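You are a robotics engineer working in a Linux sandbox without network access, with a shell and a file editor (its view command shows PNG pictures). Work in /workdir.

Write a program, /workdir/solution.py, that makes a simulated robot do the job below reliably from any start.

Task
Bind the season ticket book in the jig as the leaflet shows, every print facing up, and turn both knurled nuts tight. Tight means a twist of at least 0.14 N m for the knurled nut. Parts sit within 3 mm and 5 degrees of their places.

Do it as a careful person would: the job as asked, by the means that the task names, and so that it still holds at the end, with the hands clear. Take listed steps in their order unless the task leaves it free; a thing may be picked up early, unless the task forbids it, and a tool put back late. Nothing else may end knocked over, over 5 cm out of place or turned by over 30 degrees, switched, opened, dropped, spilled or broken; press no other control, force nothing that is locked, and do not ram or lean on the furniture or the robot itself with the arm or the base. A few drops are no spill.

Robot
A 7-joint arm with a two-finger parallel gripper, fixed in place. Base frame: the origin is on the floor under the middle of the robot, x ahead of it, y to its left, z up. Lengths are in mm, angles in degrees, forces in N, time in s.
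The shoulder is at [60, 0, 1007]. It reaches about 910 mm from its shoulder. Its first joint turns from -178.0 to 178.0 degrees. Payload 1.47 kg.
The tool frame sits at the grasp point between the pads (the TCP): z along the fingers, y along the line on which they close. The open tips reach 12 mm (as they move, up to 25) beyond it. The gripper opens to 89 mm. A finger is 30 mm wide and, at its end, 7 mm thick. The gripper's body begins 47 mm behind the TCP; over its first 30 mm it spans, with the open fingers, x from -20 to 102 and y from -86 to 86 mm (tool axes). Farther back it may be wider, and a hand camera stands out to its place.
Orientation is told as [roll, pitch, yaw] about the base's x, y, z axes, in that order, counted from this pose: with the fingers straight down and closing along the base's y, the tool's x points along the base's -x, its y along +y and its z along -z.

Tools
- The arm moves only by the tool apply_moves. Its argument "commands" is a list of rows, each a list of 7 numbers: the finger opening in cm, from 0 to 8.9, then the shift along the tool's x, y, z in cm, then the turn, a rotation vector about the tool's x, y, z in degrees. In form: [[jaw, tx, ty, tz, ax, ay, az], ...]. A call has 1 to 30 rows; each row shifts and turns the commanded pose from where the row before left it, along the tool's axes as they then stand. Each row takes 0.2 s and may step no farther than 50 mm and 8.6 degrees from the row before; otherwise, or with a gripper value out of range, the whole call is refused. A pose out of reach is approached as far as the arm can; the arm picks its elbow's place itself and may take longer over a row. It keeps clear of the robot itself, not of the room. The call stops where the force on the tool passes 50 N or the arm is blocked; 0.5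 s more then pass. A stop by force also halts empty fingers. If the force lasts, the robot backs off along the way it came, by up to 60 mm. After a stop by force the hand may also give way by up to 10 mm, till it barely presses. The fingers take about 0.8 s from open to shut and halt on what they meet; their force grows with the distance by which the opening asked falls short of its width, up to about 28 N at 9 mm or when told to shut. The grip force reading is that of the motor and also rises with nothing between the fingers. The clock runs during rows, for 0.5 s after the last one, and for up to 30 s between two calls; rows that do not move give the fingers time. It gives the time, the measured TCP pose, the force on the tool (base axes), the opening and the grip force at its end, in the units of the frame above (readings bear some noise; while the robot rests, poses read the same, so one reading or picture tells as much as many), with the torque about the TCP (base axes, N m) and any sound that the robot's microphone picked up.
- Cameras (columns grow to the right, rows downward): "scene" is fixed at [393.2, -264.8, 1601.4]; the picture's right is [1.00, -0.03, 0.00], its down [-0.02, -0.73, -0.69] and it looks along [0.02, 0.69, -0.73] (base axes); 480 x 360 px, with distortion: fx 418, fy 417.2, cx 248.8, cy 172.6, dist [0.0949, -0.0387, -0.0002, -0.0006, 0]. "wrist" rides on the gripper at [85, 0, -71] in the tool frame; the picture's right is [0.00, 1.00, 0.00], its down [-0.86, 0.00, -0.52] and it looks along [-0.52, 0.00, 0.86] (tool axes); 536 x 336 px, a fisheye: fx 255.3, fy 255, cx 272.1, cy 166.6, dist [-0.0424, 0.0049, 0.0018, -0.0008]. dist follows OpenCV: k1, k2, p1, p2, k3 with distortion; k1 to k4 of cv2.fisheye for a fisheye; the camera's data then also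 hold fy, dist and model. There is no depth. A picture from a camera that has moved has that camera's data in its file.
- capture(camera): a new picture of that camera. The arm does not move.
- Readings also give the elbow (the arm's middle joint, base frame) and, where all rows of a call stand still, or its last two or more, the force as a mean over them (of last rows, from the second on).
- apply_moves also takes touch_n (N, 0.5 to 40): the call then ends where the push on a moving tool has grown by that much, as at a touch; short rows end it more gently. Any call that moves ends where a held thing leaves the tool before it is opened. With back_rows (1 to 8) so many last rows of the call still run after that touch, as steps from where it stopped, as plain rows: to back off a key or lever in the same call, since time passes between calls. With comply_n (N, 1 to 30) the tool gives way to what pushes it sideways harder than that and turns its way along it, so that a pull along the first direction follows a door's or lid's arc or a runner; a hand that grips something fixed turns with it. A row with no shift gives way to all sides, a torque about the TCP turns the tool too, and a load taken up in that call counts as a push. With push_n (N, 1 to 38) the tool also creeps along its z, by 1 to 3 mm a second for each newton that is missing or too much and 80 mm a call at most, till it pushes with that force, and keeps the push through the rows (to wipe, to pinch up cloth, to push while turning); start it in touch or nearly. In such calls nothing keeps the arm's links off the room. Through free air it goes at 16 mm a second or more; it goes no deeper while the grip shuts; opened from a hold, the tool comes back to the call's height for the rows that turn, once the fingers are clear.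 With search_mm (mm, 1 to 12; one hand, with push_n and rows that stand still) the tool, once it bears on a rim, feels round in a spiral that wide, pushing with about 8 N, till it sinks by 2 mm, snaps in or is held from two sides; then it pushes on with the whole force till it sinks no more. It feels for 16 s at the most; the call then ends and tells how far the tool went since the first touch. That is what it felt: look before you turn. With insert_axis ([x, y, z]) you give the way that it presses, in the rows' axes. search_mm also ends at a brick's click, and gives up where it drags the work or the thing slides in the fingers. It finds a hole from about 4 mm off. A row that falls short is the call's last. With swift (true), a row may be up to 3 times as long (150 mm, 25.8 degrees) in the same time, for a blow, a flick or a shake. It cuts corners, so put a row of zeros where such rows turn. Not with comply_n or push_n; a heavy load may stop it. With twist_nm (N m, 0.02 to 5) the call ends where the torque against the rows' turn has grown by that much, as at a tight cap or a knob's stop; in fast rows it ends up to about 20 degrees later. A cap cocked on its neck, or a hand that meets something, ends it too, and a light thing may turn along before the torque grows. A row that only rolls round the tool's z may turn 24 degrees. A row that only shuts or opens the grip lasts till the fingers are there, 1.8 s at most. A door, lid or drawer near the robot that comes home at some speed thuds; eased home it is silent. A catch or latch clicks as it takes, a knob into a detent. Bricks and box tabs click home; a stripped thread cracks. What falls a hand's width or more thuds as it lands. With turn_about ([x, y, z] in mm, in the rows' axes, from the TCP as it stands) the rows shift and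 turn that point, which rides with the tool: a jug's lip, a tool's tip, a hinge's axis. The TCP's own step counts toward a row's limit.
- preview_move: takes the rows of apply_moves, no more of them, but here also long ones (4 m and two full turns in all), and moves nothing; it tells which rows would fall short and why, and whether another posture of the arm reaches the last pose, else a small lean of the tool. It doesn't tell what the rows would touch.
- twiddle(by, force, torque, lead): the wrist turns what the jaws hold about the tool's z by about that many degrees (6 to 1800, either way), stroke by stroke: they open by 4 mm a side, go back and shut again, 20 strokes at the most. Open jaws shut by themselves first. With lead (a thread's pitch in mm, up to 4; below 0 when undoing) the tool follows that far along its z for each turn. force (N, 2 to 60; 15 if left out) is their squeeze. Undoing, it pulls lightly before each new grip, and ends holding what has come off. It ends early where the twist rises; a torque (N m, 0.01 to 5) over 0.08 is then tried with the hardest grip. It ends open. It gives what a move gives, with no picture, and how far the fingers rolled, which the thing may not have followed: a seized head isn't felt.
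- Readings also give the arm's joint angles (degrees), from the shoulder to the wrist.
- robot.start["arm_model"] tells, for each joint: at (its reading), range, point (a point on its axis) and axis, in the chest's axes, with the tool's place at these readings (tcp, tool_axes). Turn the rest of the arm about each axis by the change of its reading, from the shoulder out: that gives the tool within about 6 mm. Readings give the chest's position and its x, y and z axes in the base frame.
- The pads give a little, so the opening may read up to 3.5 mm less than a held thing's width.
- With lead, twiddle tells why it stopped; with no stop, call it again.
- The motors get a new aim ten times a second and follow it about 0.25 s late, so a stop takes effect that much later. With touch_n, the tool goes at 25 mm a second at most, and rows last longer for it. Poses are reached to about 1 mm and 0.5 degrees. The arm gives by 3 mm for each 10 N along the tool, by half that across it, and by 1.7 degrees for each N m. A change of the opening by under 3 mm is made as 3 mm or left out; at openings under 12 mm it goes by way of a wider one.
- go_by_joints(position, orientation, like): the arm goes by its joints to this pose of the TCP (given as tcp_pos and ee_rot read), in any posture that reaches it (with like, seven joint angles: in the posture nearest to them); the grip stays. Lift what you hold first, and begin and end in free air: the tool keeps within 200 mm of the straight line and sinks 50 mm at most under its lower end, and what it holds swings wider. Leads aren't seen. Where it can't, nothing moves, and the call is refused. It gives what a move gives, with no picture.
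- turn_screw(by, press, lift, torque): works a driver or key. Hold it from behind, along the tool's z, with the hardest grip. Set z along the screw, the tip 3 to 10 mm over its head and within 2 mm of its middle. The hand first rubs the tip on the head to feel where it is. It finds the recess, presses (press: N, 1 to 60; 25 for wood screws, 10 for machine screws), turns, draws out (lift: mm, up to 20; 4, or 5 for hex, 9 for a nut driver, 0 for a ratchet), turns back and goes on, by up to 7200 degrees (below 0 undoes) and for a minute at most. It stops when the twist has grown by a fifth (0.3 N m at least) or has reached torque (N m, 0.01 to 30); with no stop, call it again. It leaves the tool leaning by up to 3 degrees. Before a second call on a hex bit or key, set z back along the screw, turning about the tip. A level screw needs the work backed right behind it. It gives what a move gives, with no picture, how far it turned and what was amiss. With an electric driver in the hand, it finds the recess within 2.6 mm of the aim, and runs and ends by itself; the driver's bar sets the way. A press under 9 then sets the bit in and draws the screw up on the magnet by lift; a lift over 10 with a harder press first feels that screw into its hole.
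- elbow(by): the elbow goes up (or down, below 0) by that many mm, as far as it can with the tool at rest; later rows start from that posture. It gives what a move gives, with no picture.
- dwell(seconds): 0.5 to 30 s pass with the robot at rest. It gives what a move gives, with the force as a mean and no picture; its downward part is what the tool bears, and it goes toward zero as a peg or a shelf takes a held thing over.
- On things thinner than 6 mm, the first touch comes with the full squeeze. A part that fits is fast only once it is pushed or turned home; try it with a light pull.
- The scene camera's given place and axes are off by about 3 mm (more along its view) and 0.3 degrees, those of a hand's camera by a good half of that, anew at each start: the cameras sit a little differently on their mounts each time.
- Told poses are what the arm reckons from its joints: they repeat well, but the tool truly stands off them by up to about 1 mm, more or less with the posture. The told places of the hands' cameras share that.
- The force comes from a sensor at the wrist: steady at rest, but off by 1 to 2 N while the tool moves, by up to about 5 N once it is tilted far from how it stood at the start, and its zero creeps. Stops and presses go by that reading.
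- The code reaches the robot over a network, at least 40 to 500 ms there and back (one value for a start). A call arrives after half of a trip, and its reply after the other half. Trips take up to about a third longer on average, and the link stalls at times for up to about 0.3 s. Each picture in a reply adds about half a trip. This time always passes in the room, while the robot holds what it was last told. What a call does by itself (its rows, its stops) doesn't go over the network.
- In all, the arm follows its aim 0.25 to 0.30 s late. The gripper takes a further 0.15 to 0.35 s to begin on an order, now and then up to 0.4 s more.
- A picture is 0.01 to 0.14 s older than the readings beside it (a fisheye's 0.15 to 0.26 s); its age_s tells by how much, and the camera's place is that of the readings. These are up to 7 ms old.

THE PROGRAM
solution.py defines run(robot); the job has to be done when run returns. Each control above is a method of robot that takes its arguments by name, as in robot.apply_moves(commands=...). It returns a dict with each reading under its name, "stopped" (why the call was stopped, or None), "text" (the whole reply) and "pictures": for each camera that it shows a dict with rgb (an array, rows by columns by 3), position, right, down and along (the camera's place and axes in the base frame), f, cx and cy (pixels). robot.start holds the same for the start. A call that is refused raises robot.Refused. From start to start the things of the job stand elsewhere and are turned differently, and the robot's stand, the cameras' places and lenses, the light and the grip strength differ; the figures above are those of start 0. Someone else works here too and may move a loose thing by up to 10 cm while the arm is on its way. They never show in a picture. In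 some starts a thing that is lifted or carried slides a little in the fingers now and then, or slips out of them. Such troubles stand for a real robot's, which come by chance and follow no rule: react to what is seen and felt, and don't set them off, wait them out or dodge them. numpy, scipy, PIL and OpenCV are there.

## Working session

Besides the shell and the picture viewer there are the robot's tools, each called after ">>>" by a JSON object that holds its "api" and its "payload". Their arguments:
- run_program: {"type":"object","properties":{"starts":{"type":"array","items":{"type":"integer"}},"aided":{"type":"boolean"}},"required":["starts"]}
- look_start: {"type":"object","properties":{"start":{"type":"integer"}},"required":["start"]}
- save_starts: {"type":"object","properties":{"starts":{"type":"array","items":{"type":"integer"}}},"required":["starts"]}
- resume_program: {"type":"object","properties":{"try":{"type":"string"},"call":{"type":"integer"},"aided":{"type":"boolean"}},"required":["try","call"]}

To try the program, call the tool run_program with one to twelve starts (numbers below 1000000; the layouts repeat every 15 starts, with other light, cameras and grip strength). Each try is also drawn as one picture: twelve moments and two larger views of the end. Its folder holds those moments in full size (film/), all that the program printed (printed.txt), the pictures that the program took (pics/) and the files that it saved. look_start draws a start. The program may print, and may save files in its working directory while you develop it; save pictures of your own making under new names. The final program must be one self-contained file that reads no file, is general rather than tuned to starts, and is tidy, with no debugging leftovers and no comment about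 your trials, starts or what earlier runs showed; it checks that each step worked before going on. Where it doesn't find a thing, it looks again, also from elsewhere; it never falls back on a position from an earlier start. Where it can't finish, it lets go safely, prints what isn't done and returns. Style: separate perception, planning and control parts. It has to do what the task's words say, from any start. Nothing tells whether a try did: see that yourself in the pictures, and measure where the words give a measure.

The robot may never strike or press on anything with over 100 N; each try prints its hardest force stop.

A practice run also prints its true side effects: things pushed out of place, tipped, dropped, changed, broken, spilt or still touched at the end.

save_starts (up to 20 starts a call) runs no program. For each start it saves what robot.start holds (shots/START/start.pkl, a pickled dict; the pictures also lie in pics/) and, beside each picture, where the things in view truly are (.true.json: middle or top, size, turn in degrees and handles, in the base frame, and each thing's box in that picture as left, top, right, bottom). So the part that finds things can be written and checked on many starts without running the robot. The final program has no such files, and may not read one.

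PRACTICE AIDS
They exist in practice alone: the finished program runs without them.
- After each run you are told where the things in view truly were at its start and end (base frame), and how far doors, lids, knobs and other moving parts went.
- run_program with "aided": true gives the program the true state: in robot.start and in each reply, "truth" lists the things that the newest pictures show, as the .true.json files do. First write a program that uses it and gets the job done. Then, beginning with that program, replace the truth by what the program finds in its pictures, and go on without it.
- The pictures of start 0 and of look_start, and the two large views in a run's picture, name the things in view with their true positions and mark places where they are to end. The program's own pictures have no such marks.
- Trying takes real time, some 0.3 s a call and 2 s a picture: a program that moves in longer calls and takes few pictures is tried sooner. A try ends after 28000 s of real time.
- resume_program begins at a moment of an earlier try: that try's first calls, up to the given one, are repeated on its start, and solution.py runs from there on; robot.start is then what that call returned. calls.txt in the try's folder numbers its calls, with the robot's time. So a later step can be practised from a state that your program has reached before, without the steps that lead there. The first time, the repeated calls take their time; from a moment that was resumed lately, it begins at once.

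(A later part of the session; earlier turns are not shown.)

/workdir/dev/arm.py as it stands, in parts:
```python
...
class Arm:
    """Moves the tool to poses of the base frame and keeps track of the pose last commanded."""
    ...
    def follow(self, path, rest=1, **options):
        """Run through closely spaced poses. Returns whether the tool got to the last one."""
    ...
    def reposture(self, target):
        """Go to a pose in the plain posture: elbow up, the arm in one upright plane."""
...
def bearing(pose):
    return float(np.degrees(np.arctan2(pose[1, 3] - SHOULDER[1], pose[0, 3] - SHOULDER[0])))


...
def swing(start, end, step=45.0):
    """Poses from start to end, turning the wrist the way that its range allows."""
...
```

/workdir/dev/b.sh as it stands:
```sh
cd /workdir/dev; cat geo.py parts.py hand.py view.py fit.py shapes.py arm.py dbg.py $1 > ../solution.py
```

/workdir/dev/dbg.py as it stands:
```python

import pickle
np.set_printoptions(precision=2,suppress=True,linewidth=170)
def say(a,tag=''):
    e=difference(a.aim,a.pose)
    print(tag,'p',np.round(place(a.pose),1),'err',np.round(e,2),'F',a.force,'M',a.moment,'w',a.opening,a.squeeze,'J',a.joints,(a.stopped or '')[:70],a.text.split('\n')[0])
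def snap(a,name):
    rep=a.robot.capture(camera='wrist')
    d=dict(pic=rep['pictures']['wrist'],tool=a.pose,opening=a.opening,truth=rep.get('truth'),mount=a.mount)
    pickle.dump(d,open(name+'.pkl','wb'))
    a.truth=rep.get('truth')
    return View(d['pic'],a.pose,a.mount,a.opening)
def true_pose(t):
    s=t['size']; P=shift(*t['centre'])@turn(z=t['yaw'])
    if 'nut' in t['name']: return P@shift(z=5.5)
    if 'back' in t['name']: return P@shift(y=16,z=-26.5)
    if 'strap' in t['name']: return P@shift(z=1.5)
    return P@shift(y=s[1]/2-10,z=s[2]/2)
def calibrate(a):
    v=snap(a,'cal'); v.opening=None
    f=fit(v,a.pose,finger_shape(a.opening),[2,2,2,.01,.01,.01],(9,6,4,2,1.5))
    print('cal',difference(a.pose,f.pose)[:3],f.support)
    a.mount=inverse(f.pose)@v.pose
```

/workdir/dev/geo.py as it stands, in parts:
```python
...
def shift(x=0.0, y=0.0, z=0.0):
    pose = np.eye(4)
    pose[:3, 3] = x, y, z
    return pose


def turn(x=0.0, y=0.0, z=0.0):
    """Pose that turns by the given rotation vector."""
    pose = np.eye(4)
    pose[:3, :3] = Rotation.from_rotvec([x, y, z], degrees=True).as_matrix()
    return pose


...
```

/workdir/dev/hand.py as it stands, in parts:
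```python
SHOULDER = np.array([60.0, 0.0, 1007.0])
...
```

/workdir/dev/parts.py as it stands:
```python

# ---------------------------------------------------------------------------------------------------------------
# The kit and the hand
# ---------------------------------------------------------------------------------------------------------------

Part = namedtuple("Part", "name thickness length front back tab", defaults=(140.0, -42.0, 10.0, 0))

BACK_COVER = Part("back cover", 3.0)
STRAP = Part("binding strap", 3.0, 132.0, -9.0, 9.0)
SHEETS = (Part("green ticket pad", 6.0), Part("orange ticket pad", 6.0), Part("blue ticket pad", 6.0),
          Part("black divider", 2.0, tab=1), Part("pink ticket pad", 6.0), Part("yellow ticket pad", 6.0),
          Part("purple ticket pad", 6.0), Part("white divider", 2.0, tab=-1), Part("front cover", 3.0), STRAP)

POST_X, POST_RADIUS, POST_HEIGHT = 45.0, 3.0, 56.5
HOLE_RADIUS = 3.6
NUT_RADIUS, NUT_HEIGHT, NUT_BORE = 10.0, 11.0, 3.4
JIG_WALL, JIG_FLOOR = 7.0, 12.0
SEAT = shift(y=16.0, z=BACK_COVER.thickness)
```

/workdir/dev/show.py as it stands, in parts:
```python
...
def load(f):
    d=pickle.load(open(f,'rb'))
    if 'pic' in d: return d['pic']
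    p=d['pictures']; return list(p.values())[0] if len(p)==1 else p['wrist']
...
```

>>> {"api": "resume_program", "payload": {"try": "017_start0", "call": 73}}

```text
start 0: the program ran to its end; ended at 264 s after 81 calls; force stops 0; side effects: book pad orange is still touched; picture: runs/020_start0/film.png
truly, at the start (base frame, mm): back cover middle [284.0, 500.0, 776.0], turned 13.0 degrees; green ticket pad middle [532.0, 367.0, 758.0], turned -42.0 degrees; orange ticket pad middle [-9.0, 687.0, 758.0], turned -45.0 degrees; blue ticket pad middle [717.0, 319.0, 758.0], turned -42.0 degrees; black divider middle [599.0, 186.0, 756.0], turned -42.0 degrees; pink ticket pad middle [115.0, 810.0, 758.0], turned -45.0 degrees; yellow ticket pad middle [474.0, 302.0, 758.0], turned -42.0 degrees; purple ticket pad middle [111.0, 567.0, 758.0], turned -45.0 degrees; white divider middle [51.0, 746.0, 756.0], turned -45.0 degrees; front cover middle [659.0, 254.0, 756.0], turned -42.0 degrees; binding strap middle [235.0, 689.0, 756.0], turned -45.0 degrees; knurled nut middle [355.0, 349.0, 745.0], turned 116.0 degrees; knurled nut middle [394.0, 397.0, 745.0], turned -77.0 degrees; ribbed board middle [113.0, 688.0, 747.0], turned -45.0 degrees
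truly, at the end (base frame, mm): back cover middle [396.0, 537.0, 782.0], turned -45.0 degrees; green ticket pad middle [396.0, 537.0, 759.0], turned -45.0 degrees; orange ticket pad middle [396.0, 538.0, 805.0], turned -46.0 degrees; blue ticket pad middle [717.0, 319.0, 758.0], turned -42.0 degrees; black divider middle [599.0, 186.0, 756.0], turned -42.0 degrees; yellow ticket pad middle [474.0, 302.0, 758.0], turned -42.0 degrees; purple ticket pad middle [111.0, 567.0, 758.0], turned -45.0 degrees; white divider middle [51.0, 746.0, 756.0], turned -45.0 degrees; front cover middle [659.0, 254.0, 756.0], turned -42.0 degrees; binding strap middle [235.0, 689.0, 756.0], turned -45.0 degrees; knurled nut middle [355.0, 349.0, 745.0], turned 116.0 degrees; knurled nut middle [394.0, 397.0, 745.0], turned -77.0 degrees; ribbed board middle [596.0, 310.0, 747.0], turned -42.0 degrees; box leaflet middle [715.0, 538.0, 873.0], turned 135.0 degrees; ribbed board middle [113.0, 688.0, 747.0], turned -45.0 degrees; ticket book leaflet middle [322.0, 898.0, 873.0], turned -52.0 degrees
) depth 6.9 [-0.7 -1.3  3. ] stopped in row 27: the force on the tool (array([-0.6, -0.3,  2.2,  3.1, -0.2,  0.1]), np.float64(0.72))
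   zerr 2.5
slow (-0.8, -0.8) depth 10.6 [0.1 0.6 0.1]  (array([ 0. ,  0.1, -1.6, -1.6,  0.7, -0.2]), np.float64(0.74))
slow (0.8, -0.8) depth 7.1 [-0.6 -0.6  0.1] stopped in row 13: the force on the tool (array([ 1.1,  0.4, -3. , -4.9, -0. ,  0.1]), np.float64(0.76))
slow (0, 1.3) depth 7.2 [-1.7 -0.6  2.6] stopped in row 25: the force on the tool (array([-0.1,  0. , -0. , -0.5,  0.1,  0. ]), np.float64(0.87))
   zerr 3.3999999999999773
push (0, 0) depth 9.9 [ 0.5  0.5 -0.4]  (array([ 0.2,  0. , -0.3,  0. , -0.2,  0. ]), np.float64(0.89))
push (0.8, 0.8) depth 9.3 [ 0.6  0.6 -0.5]  (array([-0.2,  0.1,  0.4,  0. ,  0.2, -0.1]), np.float64(0.87))
push (-0.8, 0.8) depth 7.3 [0.  0.2 2.8]  (array([-0.1, -0. , -0.2, -0.2, -0.1,  0.1]), np.float64(0.84))
   zerr 2.300000000000068
push (-0.8, -0.8) depth 16.4 [1.1 0.7 0.1]  (array([-0. , -0. ,  0.2, -0. ,  0.2,  0. ]), np.float64(0.84))
push (0.8, -0.8) depth 16.0 [1.7 0.9 0.5]  (array([ 0.1, -0. , -0.1,  0.4, -0.1, -0.1]), np.float64(0.87))
push (0, 1.3) depth 7.2 [0.9 0.3 2.5]  (array([-0. ,  0. , -0.1, -0.3, -0.1,  0. ]), np.float64(0.76))
   zerr 2.300000000000068
    
search (0, 0) depth 42.6 [-0.5  0.5  0.9] stopped in row 2: it sank and bears agai (array([ 0.1, -0.1,  0.1,  0.3,  0.1, -0. ]), np.float64(0.92))
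    he tool's z of: [280.0, -120.0] | the tool went since the first touch: [0.0, -2.8, -36.4] | chest position: [-0.0, 0.0, 1006.9] | chest axes: [[1.0, 0.0, 0.0], [0.0, 1.0, 0.0], [0.0, 0.0, 1.0]] | stopped in row 2: it sank and bears again, or is held from two sides; the commanded pose is now the measured one
search (0.8, 0.8) depth 42.7 [-0.7  0.2  1.1] stopped in row 2: it sank and bears agai (array([-0. , -0. , -0. ,  0.3, -0. , -0. ]), np.float64(0.82))
    
search (-0.8, 0.8) depth 42.4 [-1.2 -0.4  1.3] stopped in row 2: it sank and bears agai (array([ 0.1,  0. ,  0. , -0.1,  0. ,  0. ]), np.float64(0.89))
    
search (-0.8, -0.8) depth 42.4 [-1.  -0.1  0.8] stopped in row 2: it sank and bears agai (array([-0.2, -0. ,  0.2,  0.8,  0.1,  0.1]), np.float64(0.76))
    
search (0.8, -0.8) depth 42.7 [-0.9 -0.2  1.3] stopped in row 2: it sank and bears agai (array([0. , 0. , 0. , 0.1, 0. , 0. ]), np.float64(0.79))
    
search (0, 1.3) depth 42.6 [-0.7 -0.4  0.8] stopped in row 2: it sank and bears agai (array([-0.1, -0.1,  0. , -0. , -0.1, -0.1]), np.float64(0.79))
```

```bash
cd /workdir; cut -c1-330 runs/020_start0/printed.txt
```

```text
(array([-0.4, -0.8,  1.3,  5.3, -0.7,  0. ]), np.float64(0.63))
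slow (0, 0) depth 9.1 [1.2 0.6 0.7]  (array([-0.4, -0.1,  0.1,  0.9,  0.5, -0.2]), np.float64(0.84))
slow (0.8, 0.8) depth 7.1 [-0.7 -1.4  2.6] stopped in row 27: the force on the tool (array([ 0.6,  0.2, -1. , -2.2, -0.4,  0.1]), np.float64(0.71))
   zerr 2.2000000000000455
slow (-0.8, 0.8) depth 6.9 [-0.7 -1.3  3. ] stopped in row 27: the force on the tool (array([-0.6, -0.3,  2.2,  3.1, -0.2,  0.1]), np.float64(0.72))
   zerr 2.5
slow (-0.8, -0.8) depth 10.6 [0.1 0.6 0.1]  (array([ 0. ,  0.1, -1.6, -1.6,  0.7, -0.2]), np.float64(0.74))
slow (0.8, -0.8) depth 7.1 [-0.6 -0.6  0.1] stopped in row 13: the force on the tool (array([ 1.1,  0.4, -3. , -4.9, -0. ,  0.1]), np.float64(0.76))
slow (0, 1.3) depth 7.2 [-1.7 -0.6  2.6] stopped in row 25: the force on the tool (array([-0.1,  0. , -0. , -0.5,  0.1,  0. ]), np.float64(0.87))
   zerr 3.3999999999999773
push (0, 0) depth 9.9 [ 0.5  0.5 -0.4]  (array([ 0.2,  0. , -0.3,  0. , -0.2,  0. ]), np.float64(0.89))
push (0.8, 0.8) depth 9.3 [ 0.6  0.6 -0.5]  (array([-0.2,  0.1,  0.4,  0. ,  0.2, -0.1]), np.float64(0.87))
push (-0.8, 0.8) depth 7.3 [0.  0.2 2.8]  (array([-0.1, -0. , -0.2, -0.2, -0.1,  0.1]), np.float64(0.84))
   zerr 2.300000000000068
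push (-0.8, -0.8) depth 16.4 [1.1 0.7 0.1]  (array([-0. , -0. ,  0.2, -0. ,  0.2,  0. ]), np.float64(0.84))
push (0.8, -0.8) depth 16.0 [1.7 0.9 0.5]  (array([ 0.1, -0. , -0.1,  0.4, -0.1, -0.1]), np.float64(0.87))
push (0, 1.3) depth 7.2 [0.9 0.3 2.5]  (array([-0. ,  0. , -0.1, -0.3, -0.1,  0. ]), np.float64(0.76))
   zerr 2.300000000000068
    
search (0, 0) depth 42.6 [-0.5  0.5  0.9] stopped in row 2: it sank and bears agai (array([ 0.1, -0.1,  0.1,  0.3,  0.1, -0. ]), np.float64(0.92))
    he tool's z of: [280.0, -120.0] | the tool went since the first touch: [0.0, -2.8, -36.4] | chest position: [-0.0, 0.0, 1006.9] | chest axes: [[1.0, 0.0, 0.0], [0.0, 1.0, 0.0], [0.0, 0.0, 1.0]] | stopped in row 2: it sank and bears again, or is held from two sides; the commanded pose is now the measured one
search (0.8, 0.8) depth 42.7 [-0.7  0.2  1.1] stopped in row 2: it sank and bears agai (array([-0. , -0. , -0. ,  0.3, -0. , -0. ]), np.float64(0.82))
    
search (-0.8, 0.8) depth 42.4 [-1.2 -0.4  1.3] stopped in row 2: it sank and bears agai (array([ 0.1,  0. ,  0. , -0.1,  0. ,  0. ]), np.float64(0.89))
    
search (-0.8, -0.8) depth 42.4 [-1.  -0.1  0.8] stopped in row 2: it sank and bears agai (array([-0.2, -0. ,  0.2,  0.8,  0.1,  0.1]), np.float64(0.76))
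    
search (0.8, -0.8) depth 42.7 [-0.9 -0.2  1.3] stopped in row 2: it sank and bears agai (array([0. , 0. , 0. , 0.1, 0. , 0. ]), np.float64(0.79))
    
search (0, 1.3) depth 42.6 [-0.7 -0.4  0.8] stopped in row 2: it sank and bears agai (array([-0.1, -0.1,  0. , -0. , -0.1, -0.1]), np.float64(0.79))
```

```bash
cd /workdir; python3 - <<'E'
import json,numpy as np,glob
np.set_printoptions(precision=0,suppress=True,linewidth=200)
for s in range(15):
    T=[]
    for k in range(s,75,15):
      for c in ('scene','wrist'):
        d=json.load(open(f'shots/{k}/pics/000_{c}.true.json'))
        for t in d['things']:
            if not any(u['name']==t['name'] and np.allclose(u['centre'],t['centre'],atol=3) for u in T): T.append(t)
    g=[t for t in T if t['name'].startswith('green')][0]; p=[t for t in T if t['name'].startswith('purple')][0]
    print(s,[ (t['name'][:6],t['centre'][:2],t['yaw'],t.get('tilt')) for t in T if any(w in t['name'] for w in('leaflet','back c','nut','board'))])
    print('    far',{t['name'][:5]:int(np.hypot(t['centre'][0]-60,t['centre'][1])) for t in T if any(w in t['name'] for w in('pad','divider','cover','strap'))})
E
```

```text
0 [('back c', [284.0, 500.0], 13.0, 5), ('knurle', [355.0, 349.0], 116.0, 0), ('knurle', [394.0, 397.0], -77.0, 0), ('ribbed', [113.0, 688.0], -45.0, 0), ('ribbed', [596.0, 310.0], -42.0, 0)]
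    far {'back ': 547, 'green': 597, 'orang': 690, 'blue ': 730, 'black': 570, 'pink ': 811, 'yello': 512, 'purpl': 569, 'white': 746, 'front': 650, 'bindi': 710}
1 [('back c', [228.0, 526.0], -36.0, 0), ('knurle', [336.0, 297.0], 147.0, 0), ('knurle', [313.0, 333.0], -130.0, 0), ('ribbed', [589.0, 180.0], -46.0, 0), ('box le', [715.0, 397.0], 135.0, 0), ('ribbed', [159.0, 576.0], -36.0, 0), ('ticket', [386.0, 731.0], -43.0, 0)]
    far {'back ': 552, 'green': 528, 'orang': 555, 'blue ': 674, 'black': 524, 'pink ': 700, 'yello': 445, 'purpl': 470, 'white': 622, 'front': 598, 'bindi': 635}
2 [('back c', [533.0, 446.0], 93.0, 10), ('knurle', [720.0, 18.0], 125.0, 0), ('knurle', [355.0, 162.0], 4.0, 0), ('ribbed', [543.0, 301.0], -88.0, 0), ('ticket', [798.0, 259.0], -89.0, 0), ('ribbed', [501.0, -304.0], -84.0, 0), ('box le', [786.0, -225.0], 90.0, 0)]
    far {'back ': 650, 'green': 485, 'orang': 548, 'blue ': 657, 'black': 535, 'pink ': 687, 'yello': 414, 'purpl': 451, 'white': 612, 'front': 594, 'bindi': 613}
3 [('back c', [468.0, 432.0], -42.0, 0), ('knurle', [390.0, 285.0], -97.0, 0), ('knurle', [335.0, 269.0], -37.0, 0), ('ribbed', [133.0, 599.0], -46.0, 0), ('ticket', [396.0, 705.0], -44.0, 0), ('box le', [715.0, 397.0], 135.0, 0), ('ribbed', [571.0, 129.0], -42.0, 0)]
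    far {'back ': 594, 'green': 485, 'orang': 601, 'blue ': 647, 'black': 514, 'pink ': 724, 'yello': 408, 'purpl': 482, 'white': 658, 'front': 578, 'bindi': 628}
4 [('back c', [210.0, 616.0], -61.0, 0), ('knurle', [333.0, 515.0], 107.0, 0), ('knurle', [292.0, 467.0], 155.0, 0), ('ribbed', [596.0, 264.0], -45.0, 0), ('ribbed', [168.0, 690.0], -61.0, 0)]
    far {'back ': 634, 'green': 574, 'orang': 722, 'blue ': 708, 'black': 551, 'pink ': 819, 'yello': 489, 'purpl': 577, 'white': 764, 'front': 629, 'bindi': 695}
5 [('back c', [225.0, 527.0], -74.0, 0), ('knurle', [417.0, 178.0], 68.0, 0), ('knurle', [486.0, 505.0], -112.0, 0), ('ribbed', [615.0, 212.0], -45.0, 0), ('ribbed', [167.0, 620.0], -57.0, 0), ('ticket', [421.0, 768.0], -43.0, 0)]
    far {'back ': 552, 'green': 564, 'orang': 645, 'blue ': 710, 'black': 557, 'pink ': 750, 'yello': 482, 'purpl': 507, 'white': 692, 'front': 633, 'bindi': 636}
6 [('back c', [354.0, 434.0], 51.0, 9), ('knurle', [477.0, 509.0], 167.0, 0), ('knurle', [376.0, 349.0], 50.0, 0), ('ribbed', [607.0, 215.0], -50.0, 0)]
    far {'back ': 524, 'green': 565, 'orang': 664, 'blue ': 699, 'black': 540, 'pink ': 797, 'yello': 479, 'purpl': 558, 'white': 725, 'front': 620, 'bindi': 711}
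7 [('back c', [356.0, 306.0], -63.0, 0), ('knurle', [94.0, 417.0], 19.0, 0), ('knurle', [443.0, 504.0], 66.0, 0), ('ribbed', [559.0, 130.0], -49.0, 0), ('box le', [715.0, 397.0], 135.0, 0), ('ribbed', [173.0, 582.0], -50.0, 0)]
    far {'back ': 425, 'green': 483, 'orang': 592, 'blue ': 632, 'black': 487, 'pink ': 714, 'yello': 400, 'purpl': 471, 'white': 647, 'front': 558, 'bindi': 619}
8 [('back c', [230.0, 616.0], -49.0, 0), ('knurle', [343.0, 441.0], 178.0, 0), ('knurle', [527.0, 542.0], -162.0, 0), ('ribbed', [592.0, 260.0], -60.0, 0), ('ribbed', [174.0, 680.0], -49.0, 0), ('ticket', [391.0, 821.0], -46.0, 0)]
    far {'back ': 639, 'green': 592, 'orang': 686, 'blue ': 689, 'black': 516, 'pink ': 810, 'yello': 505, 'purpl': 568, 'white': 744, 'front': 604, 'bindi': 713}
9 [('back c', [213.0, 580.0], -41.0, 0), ('knurle', [422.0, 345.0], -30.0, 0), ('knurle', [253.0, 410.0], -69.0, 0), ('ribbed', [607.0, 226.0], -41.0, 0), ('box le', [715.0, 468.0], 135.0, 0), ('ribbed', [149.0, 636.0], -41.0, 0), ('ticket', [373.0, 764.0], -45.0, 0)]
    far {'back ': 599, 'green': 559, 'orang': 626, 'blue ': 708, 'black': 560, 'pink ': 761, 'yello': 478, 'purpl': 523, 'white': 689, 'front': 634, 'bindi': 679}
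10 [('back c', [397.0, 300.0], -42.0, 0), ('knurle', [619.0, 412.0], 165.0, 0), ('knurle', [363.0, 436.0], -18.0, 0), ('ribbed', [232.0, 621.0], -35.0, 0), ('ticket', [502.0, 753.0], -44.0, 0), ('ribbed', [690.0, 165.0], -36.0, 0)]
    far {'back ': 451, 'green': 601, 'orang': 601, 'blue ': 772, 'black': 646, 'pink ': 756, 'yello': 530, 'purpl': 536, 'white': 674, 'front': 707, 'bindi': 705}
11 [('back c', [217.0, 558.0], -45.0, 0), ('knurle', [-9.0, 558.0], 20.0, 0), ('knurle', [344.0, 337.0], -82.0, 0), ('ribbed', [548.0, 170.0], -59.0, 0), ('ribbed', [157.0, 619.0], -45.0, 0)]
    far {'back ': 579, 'green': 507, 'orang': 618, 'blue ': 623, 'black': 456, 'pink ': 746, 'yello': 420, 'purpl': 505, 'white': 677, 'front': 540, 'bindi': 656}
12 [('back c', [389.0, 415.0], 17.0, 6), ('knurle', [374.0, 348.0], -70.0, 0), ('knurle', [460.0, 562.0], 30.0, 0), ('ribbed', [227.0, 647.0], -46.0, 0), ('ticket', [450.0, 793.0], -43.0, 0), ('ribbed', [636.0, 245.0], -46.0, 0)]
    far {'back ': 529, 'green': 600, 'orang': 649, 'blue ': 739, 'black': 583, 'pink ': 787, 'yello': 516, 'purpl': 550, 'white': 713, 'front': 662, 'bindi': 708}
13 [('back c', [88.0, 513.0], -40.0, 0), ('knurle', [517.0, 410.0], 60.0, 0), ('knurle', [460.0, 108.0], 149.0, 0), ('ribbed', [177.0, 651.0], -45.0, 0), ('ribbed', [597.0, 206.0], -50.0, 0), ('box le', [715.0, 468.0], 135.0, 0)]
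    far {'back ': 513, 'green': 553, 'orang': 649, 'blue ': 687, 'black': 529, 'pink ': 780, 'yello': 468, 'purpl': 541, 'white': 710, 'front': 608, 'bindi': 694}
14 [('back c', [317.0, 423.0], 95.0, 0), ('knurle', [368.0, 320.0], -22.0, 0), ('knurle', [406.0, 372.0], -153.0, 0), ('ribbed', [627.0, 279.0], -43.0, 0), ('box le', [750.0, 503.0], 135.0, 0), ('ribbed', [178.0, 671.0], -46.0, 0)]
    far {'back ': 494, 'green': 607, 'orang': 672, 'blue ': 744, 'black': 586, 'pink ': 801, 'yello': 522, 'purpl': 560, 'white': 732, 'front': 665, 'bindi': 710}
```

```bash
cd /workdir; python3 - <<'E'
import pickle,numpy as np
np.set_printoptions(precision=0,suppress=True,linewidth=200)
for s in range(0,20):
    d=pickle.load(open(f'shots/{s}/start.pkl','rb'))
    p=d['pictures']['scene']; o=np.array(p['position']); a=np.array(p['along']); hit=o+a*(750-o[2])/a[2]
    print(s,d['chest position'],d['tcp_pos'],d['ee_rot'],np.array(d['joint angles']),'cam',o,'hit',hit[:2])
print(d.keys()); print(d['arm_model'])
E
```

```text
0 [-0.0, 0.0, 1006.9] [109.7, 448.5, 991.0] [0.2, -0.2, 0.3] [ 80.  -4.   3. 118.   0.  66. -97.] cam [ 393. -265. 1601.] hit [418. 537.]
1 [-0.2, -0.0, 1007.1] [484.8, -0.0, 1048.6] [-0.1, -0.1, -0.1] [  86.  -39.  -65.  113.  -35.   87. -150.] cam [-402.  465. 1557.] hit [429. 384.]
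2 [0.0, -0.1, 1007.0] [419.2, 196.5, 1045.3] [-0.1, -0.1, 0.0] [ 102.  -31.  -58.  117.  -26.   82. -128.] cam [ -38.  717. 1414.] hit [600. -47.]
3 [0.1, -0.1, 1006.9] [123.2, 342.3, 1041.4] [0.0, -0.1, 0.0] [  80.  -26.    0.  129.    0.   76. -100.] cam [ 528. -448. 1538.] hit [429. 331.]
4 [0.1, -0.1, 1007.0] [458.8, 22.1, 1026.3] [0.0, 0.0, 0.1] [  84.  -43.  -61.  120.  -37.   85. -145.] cam [-346.  543. 1613.] hit [430. 475.]
5 [0.1, 0.2, 1006.9] [364.7, 389.9, 1087.0] [0.0, 0.0, 0.1] [  51.    3.    1.   93.   -0.   83. -128.] cam [ 674. -549. 1802.] hit [405. 369.]
6 [0.0, 0.0, 1007.0] [454.7, -86.8, 1030.3] [0.0, 0.0, 0.0] [-98. -47.  62. 118.  40.  89. 132.] cam [ 678. -337. 1512.] hit [474. 420.]
7 [-0.0, 0.0, 1007.0] [442.3, 197.5, 1005.5] [0.1, 0.1, 0.0] [  52.  -10.  -23.  120.   -4.   69. -150.] cam [-322.  782. 1510.] hit [380. 370.]
8 [0.1, -0.0, 1007.1] [298.5, 338.5, 1060.8] [0.0, 0.0, 0.1] [  54.  -13.    1.  115.    0.   78. -125.] cam [-321.  877. 1467.] hit [390. 476.]
9 [0.1, -0.3, 1007.0] [421.5, 328.1, 1022.1] [0.1, 0.0, 0.0] [  40.    2.    2.  106.    0.   72. -138.] cam [-471.  609. 1459.] hit [403. 429.]
10 [-0.1, 0.0, 1006.9] [283.6, 434.5, 1055.9] [0.0, 0.0, 0.0] [  63.    2.   -0.  100.    0.   78. -117.] cam [ 758. -416. 1491.] hit [481. 326.]
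11 [0.1, 0.0, 1007.1] [467.1, 27.7, 1005.2] [0.0, 0.0, 0.0] [  86.  -41.  -64.  122.  -37.   81. -145.] cam [-274.  509. 1699.] hit [390. 408.]
12 [0.0, 0.2, 1007.0] [179.0, 368.5, 1060.7] [0.0, 0.0, 0.0] [  70.  -18.    2.  120.    1.   78. -109.] cam [ 534. -262. 1610.] hit [476. 443.]
13 [-0.1, -0.1, 1007.0] [150.1, 475.0, 1054.7] [0.0, 0.0, 0.0] [  78.    1.    1.  102.   -0.   78. -101.] cam [ 440. -429. 1540.] hit [345. 408.]
14 [0.1, 0.0, 1007.0] [477.6, 208.8, 996.4] [0.0, 0.0, 0.0] [  26.   -2.    0.  114.    0.   68. -153.] cam [-344.  750. 1519.] hit [414. 477.]
15 [-0.0, -0.1, 1007.0] [462.5, 23.3, 1022.3] [0.0, 0.0, -0.1] [  52.  -20.  -42.  122.  -14.   73. -164.] cam [-304.  560. 1694.] hit [389. 530.]
16 [-0.1, -0.0, 1007.0] [426.6, 289.9, 1065.1] [0.0, 0.0, 0.0] [  38.   -2.    0.  104.    0.   79. -142.] cam [-343.  322. 1631.] hit [435. 383.]
17 [-0.1, 0.1, 1007.0] [425.8, -181.3, 1062.0] [0.0, 0.0, 0.0] [-43. -14.  14. 116.   4.  78. 150.] cam [  37.  651. 1550.] hit [515.  14.]
18 [-0.0, 0.0, 1007.1] [373.6, 381.6, 1079.5] [0.1, 0.0, 0.0] [  50.    3.    1.   95.    0.   82. -129.] cam [ 402. -459. 1561.] hit [427. 344.]
19 [-0.1, -0.1, 1006.7] [335.4, 402.8, 1082.1] [0.0, 0.0, 0.0] [  54.    2.    2.   96.   -0.   82. -124.] cam [-403.  485. 1561.] hit [445. 483.]
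dict_keys(['stopped', 'text', 'time_s', 'tcp_pos', 'ee_rot', 'wrist_force', 'moment', 'grip_width', 'gripper_force', 'joint angles', 'elbow', 'chest position', 'chest axes', 'pictures', 'arm_model'])
{'at': [53.59, 1.89, 2.09, 95.82, -0.07, 82.3, -124.34], 'range': [[-175.0, 175.0], [-116.0, 118.0], [-175.0, 175.0], [-3.0, 181.0], [-175.0, 175.0], [-95.0, 178.0], [-175.0, 175.0]], 'point': [[60.0, 0.0, 0.0], [60.0, 0.0, 0.0], [65.7, 7.8, 292.8], [95.3, 51.1, 291.1], [292.6, 340.0, 321.9], [292.6, 340.0, 321.9], [335.4, 402.8, 224.9]], 'axis': [[0.0, 0.0, 1.0], [-0.8048, 0.5936, 0.0], [0.0196, 0.0266, 0.9995], [-0.8259, 0.5638, 0.0012], [0.5586, 0.8185, -0.1342], [-0.826, 0.5637, 0.0], [-0.0001, -0.0001, -1.0]], 'slides': [False, False, False, False, False, False, False], 'tcp': [335.4, 402.7, 75.1], 'tool_axes': [[-1.0, -0.0004, 0.0001], [-0.0004, 1.0, -0.0001], [-0.0001, -0.0001, -1.0]]}
```

```bash
cd /workdir; cat > dev/e13.py <<'E'
def run(robot):
    a=Arm(robot)
    p=robot.start['pictures']['scene']; o=np.array(p['position']); d=np.array(p['along']); hit=o+d*(750-o[2])/d[2]
    b=bearing(shift(*hit))
    def vp(b,r=550,z=1045,t=30): return shift(*SHOULDER[:2],0)@turn(z=b)@shift(x=r,z=z)@turn(x=180)@turn(y=t)
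    a.reposture(vp(b-32,r=450,z=1060,t=0))
    for i,db in enumerate((-32,0,32)):
        a.follow(swing(a.aim,vp(b+db)),rest=2); snap(a,f's{i}'); say(a)
        if i==1:
            r=robot.capture(camera='scene'); pickle.dump(dict(pic=r['pictures']['scene'],truth=r['truth']),open('scene.pkl','wb'))
E
sh dev/b.sh e13.py
```

```text
(no output)
```

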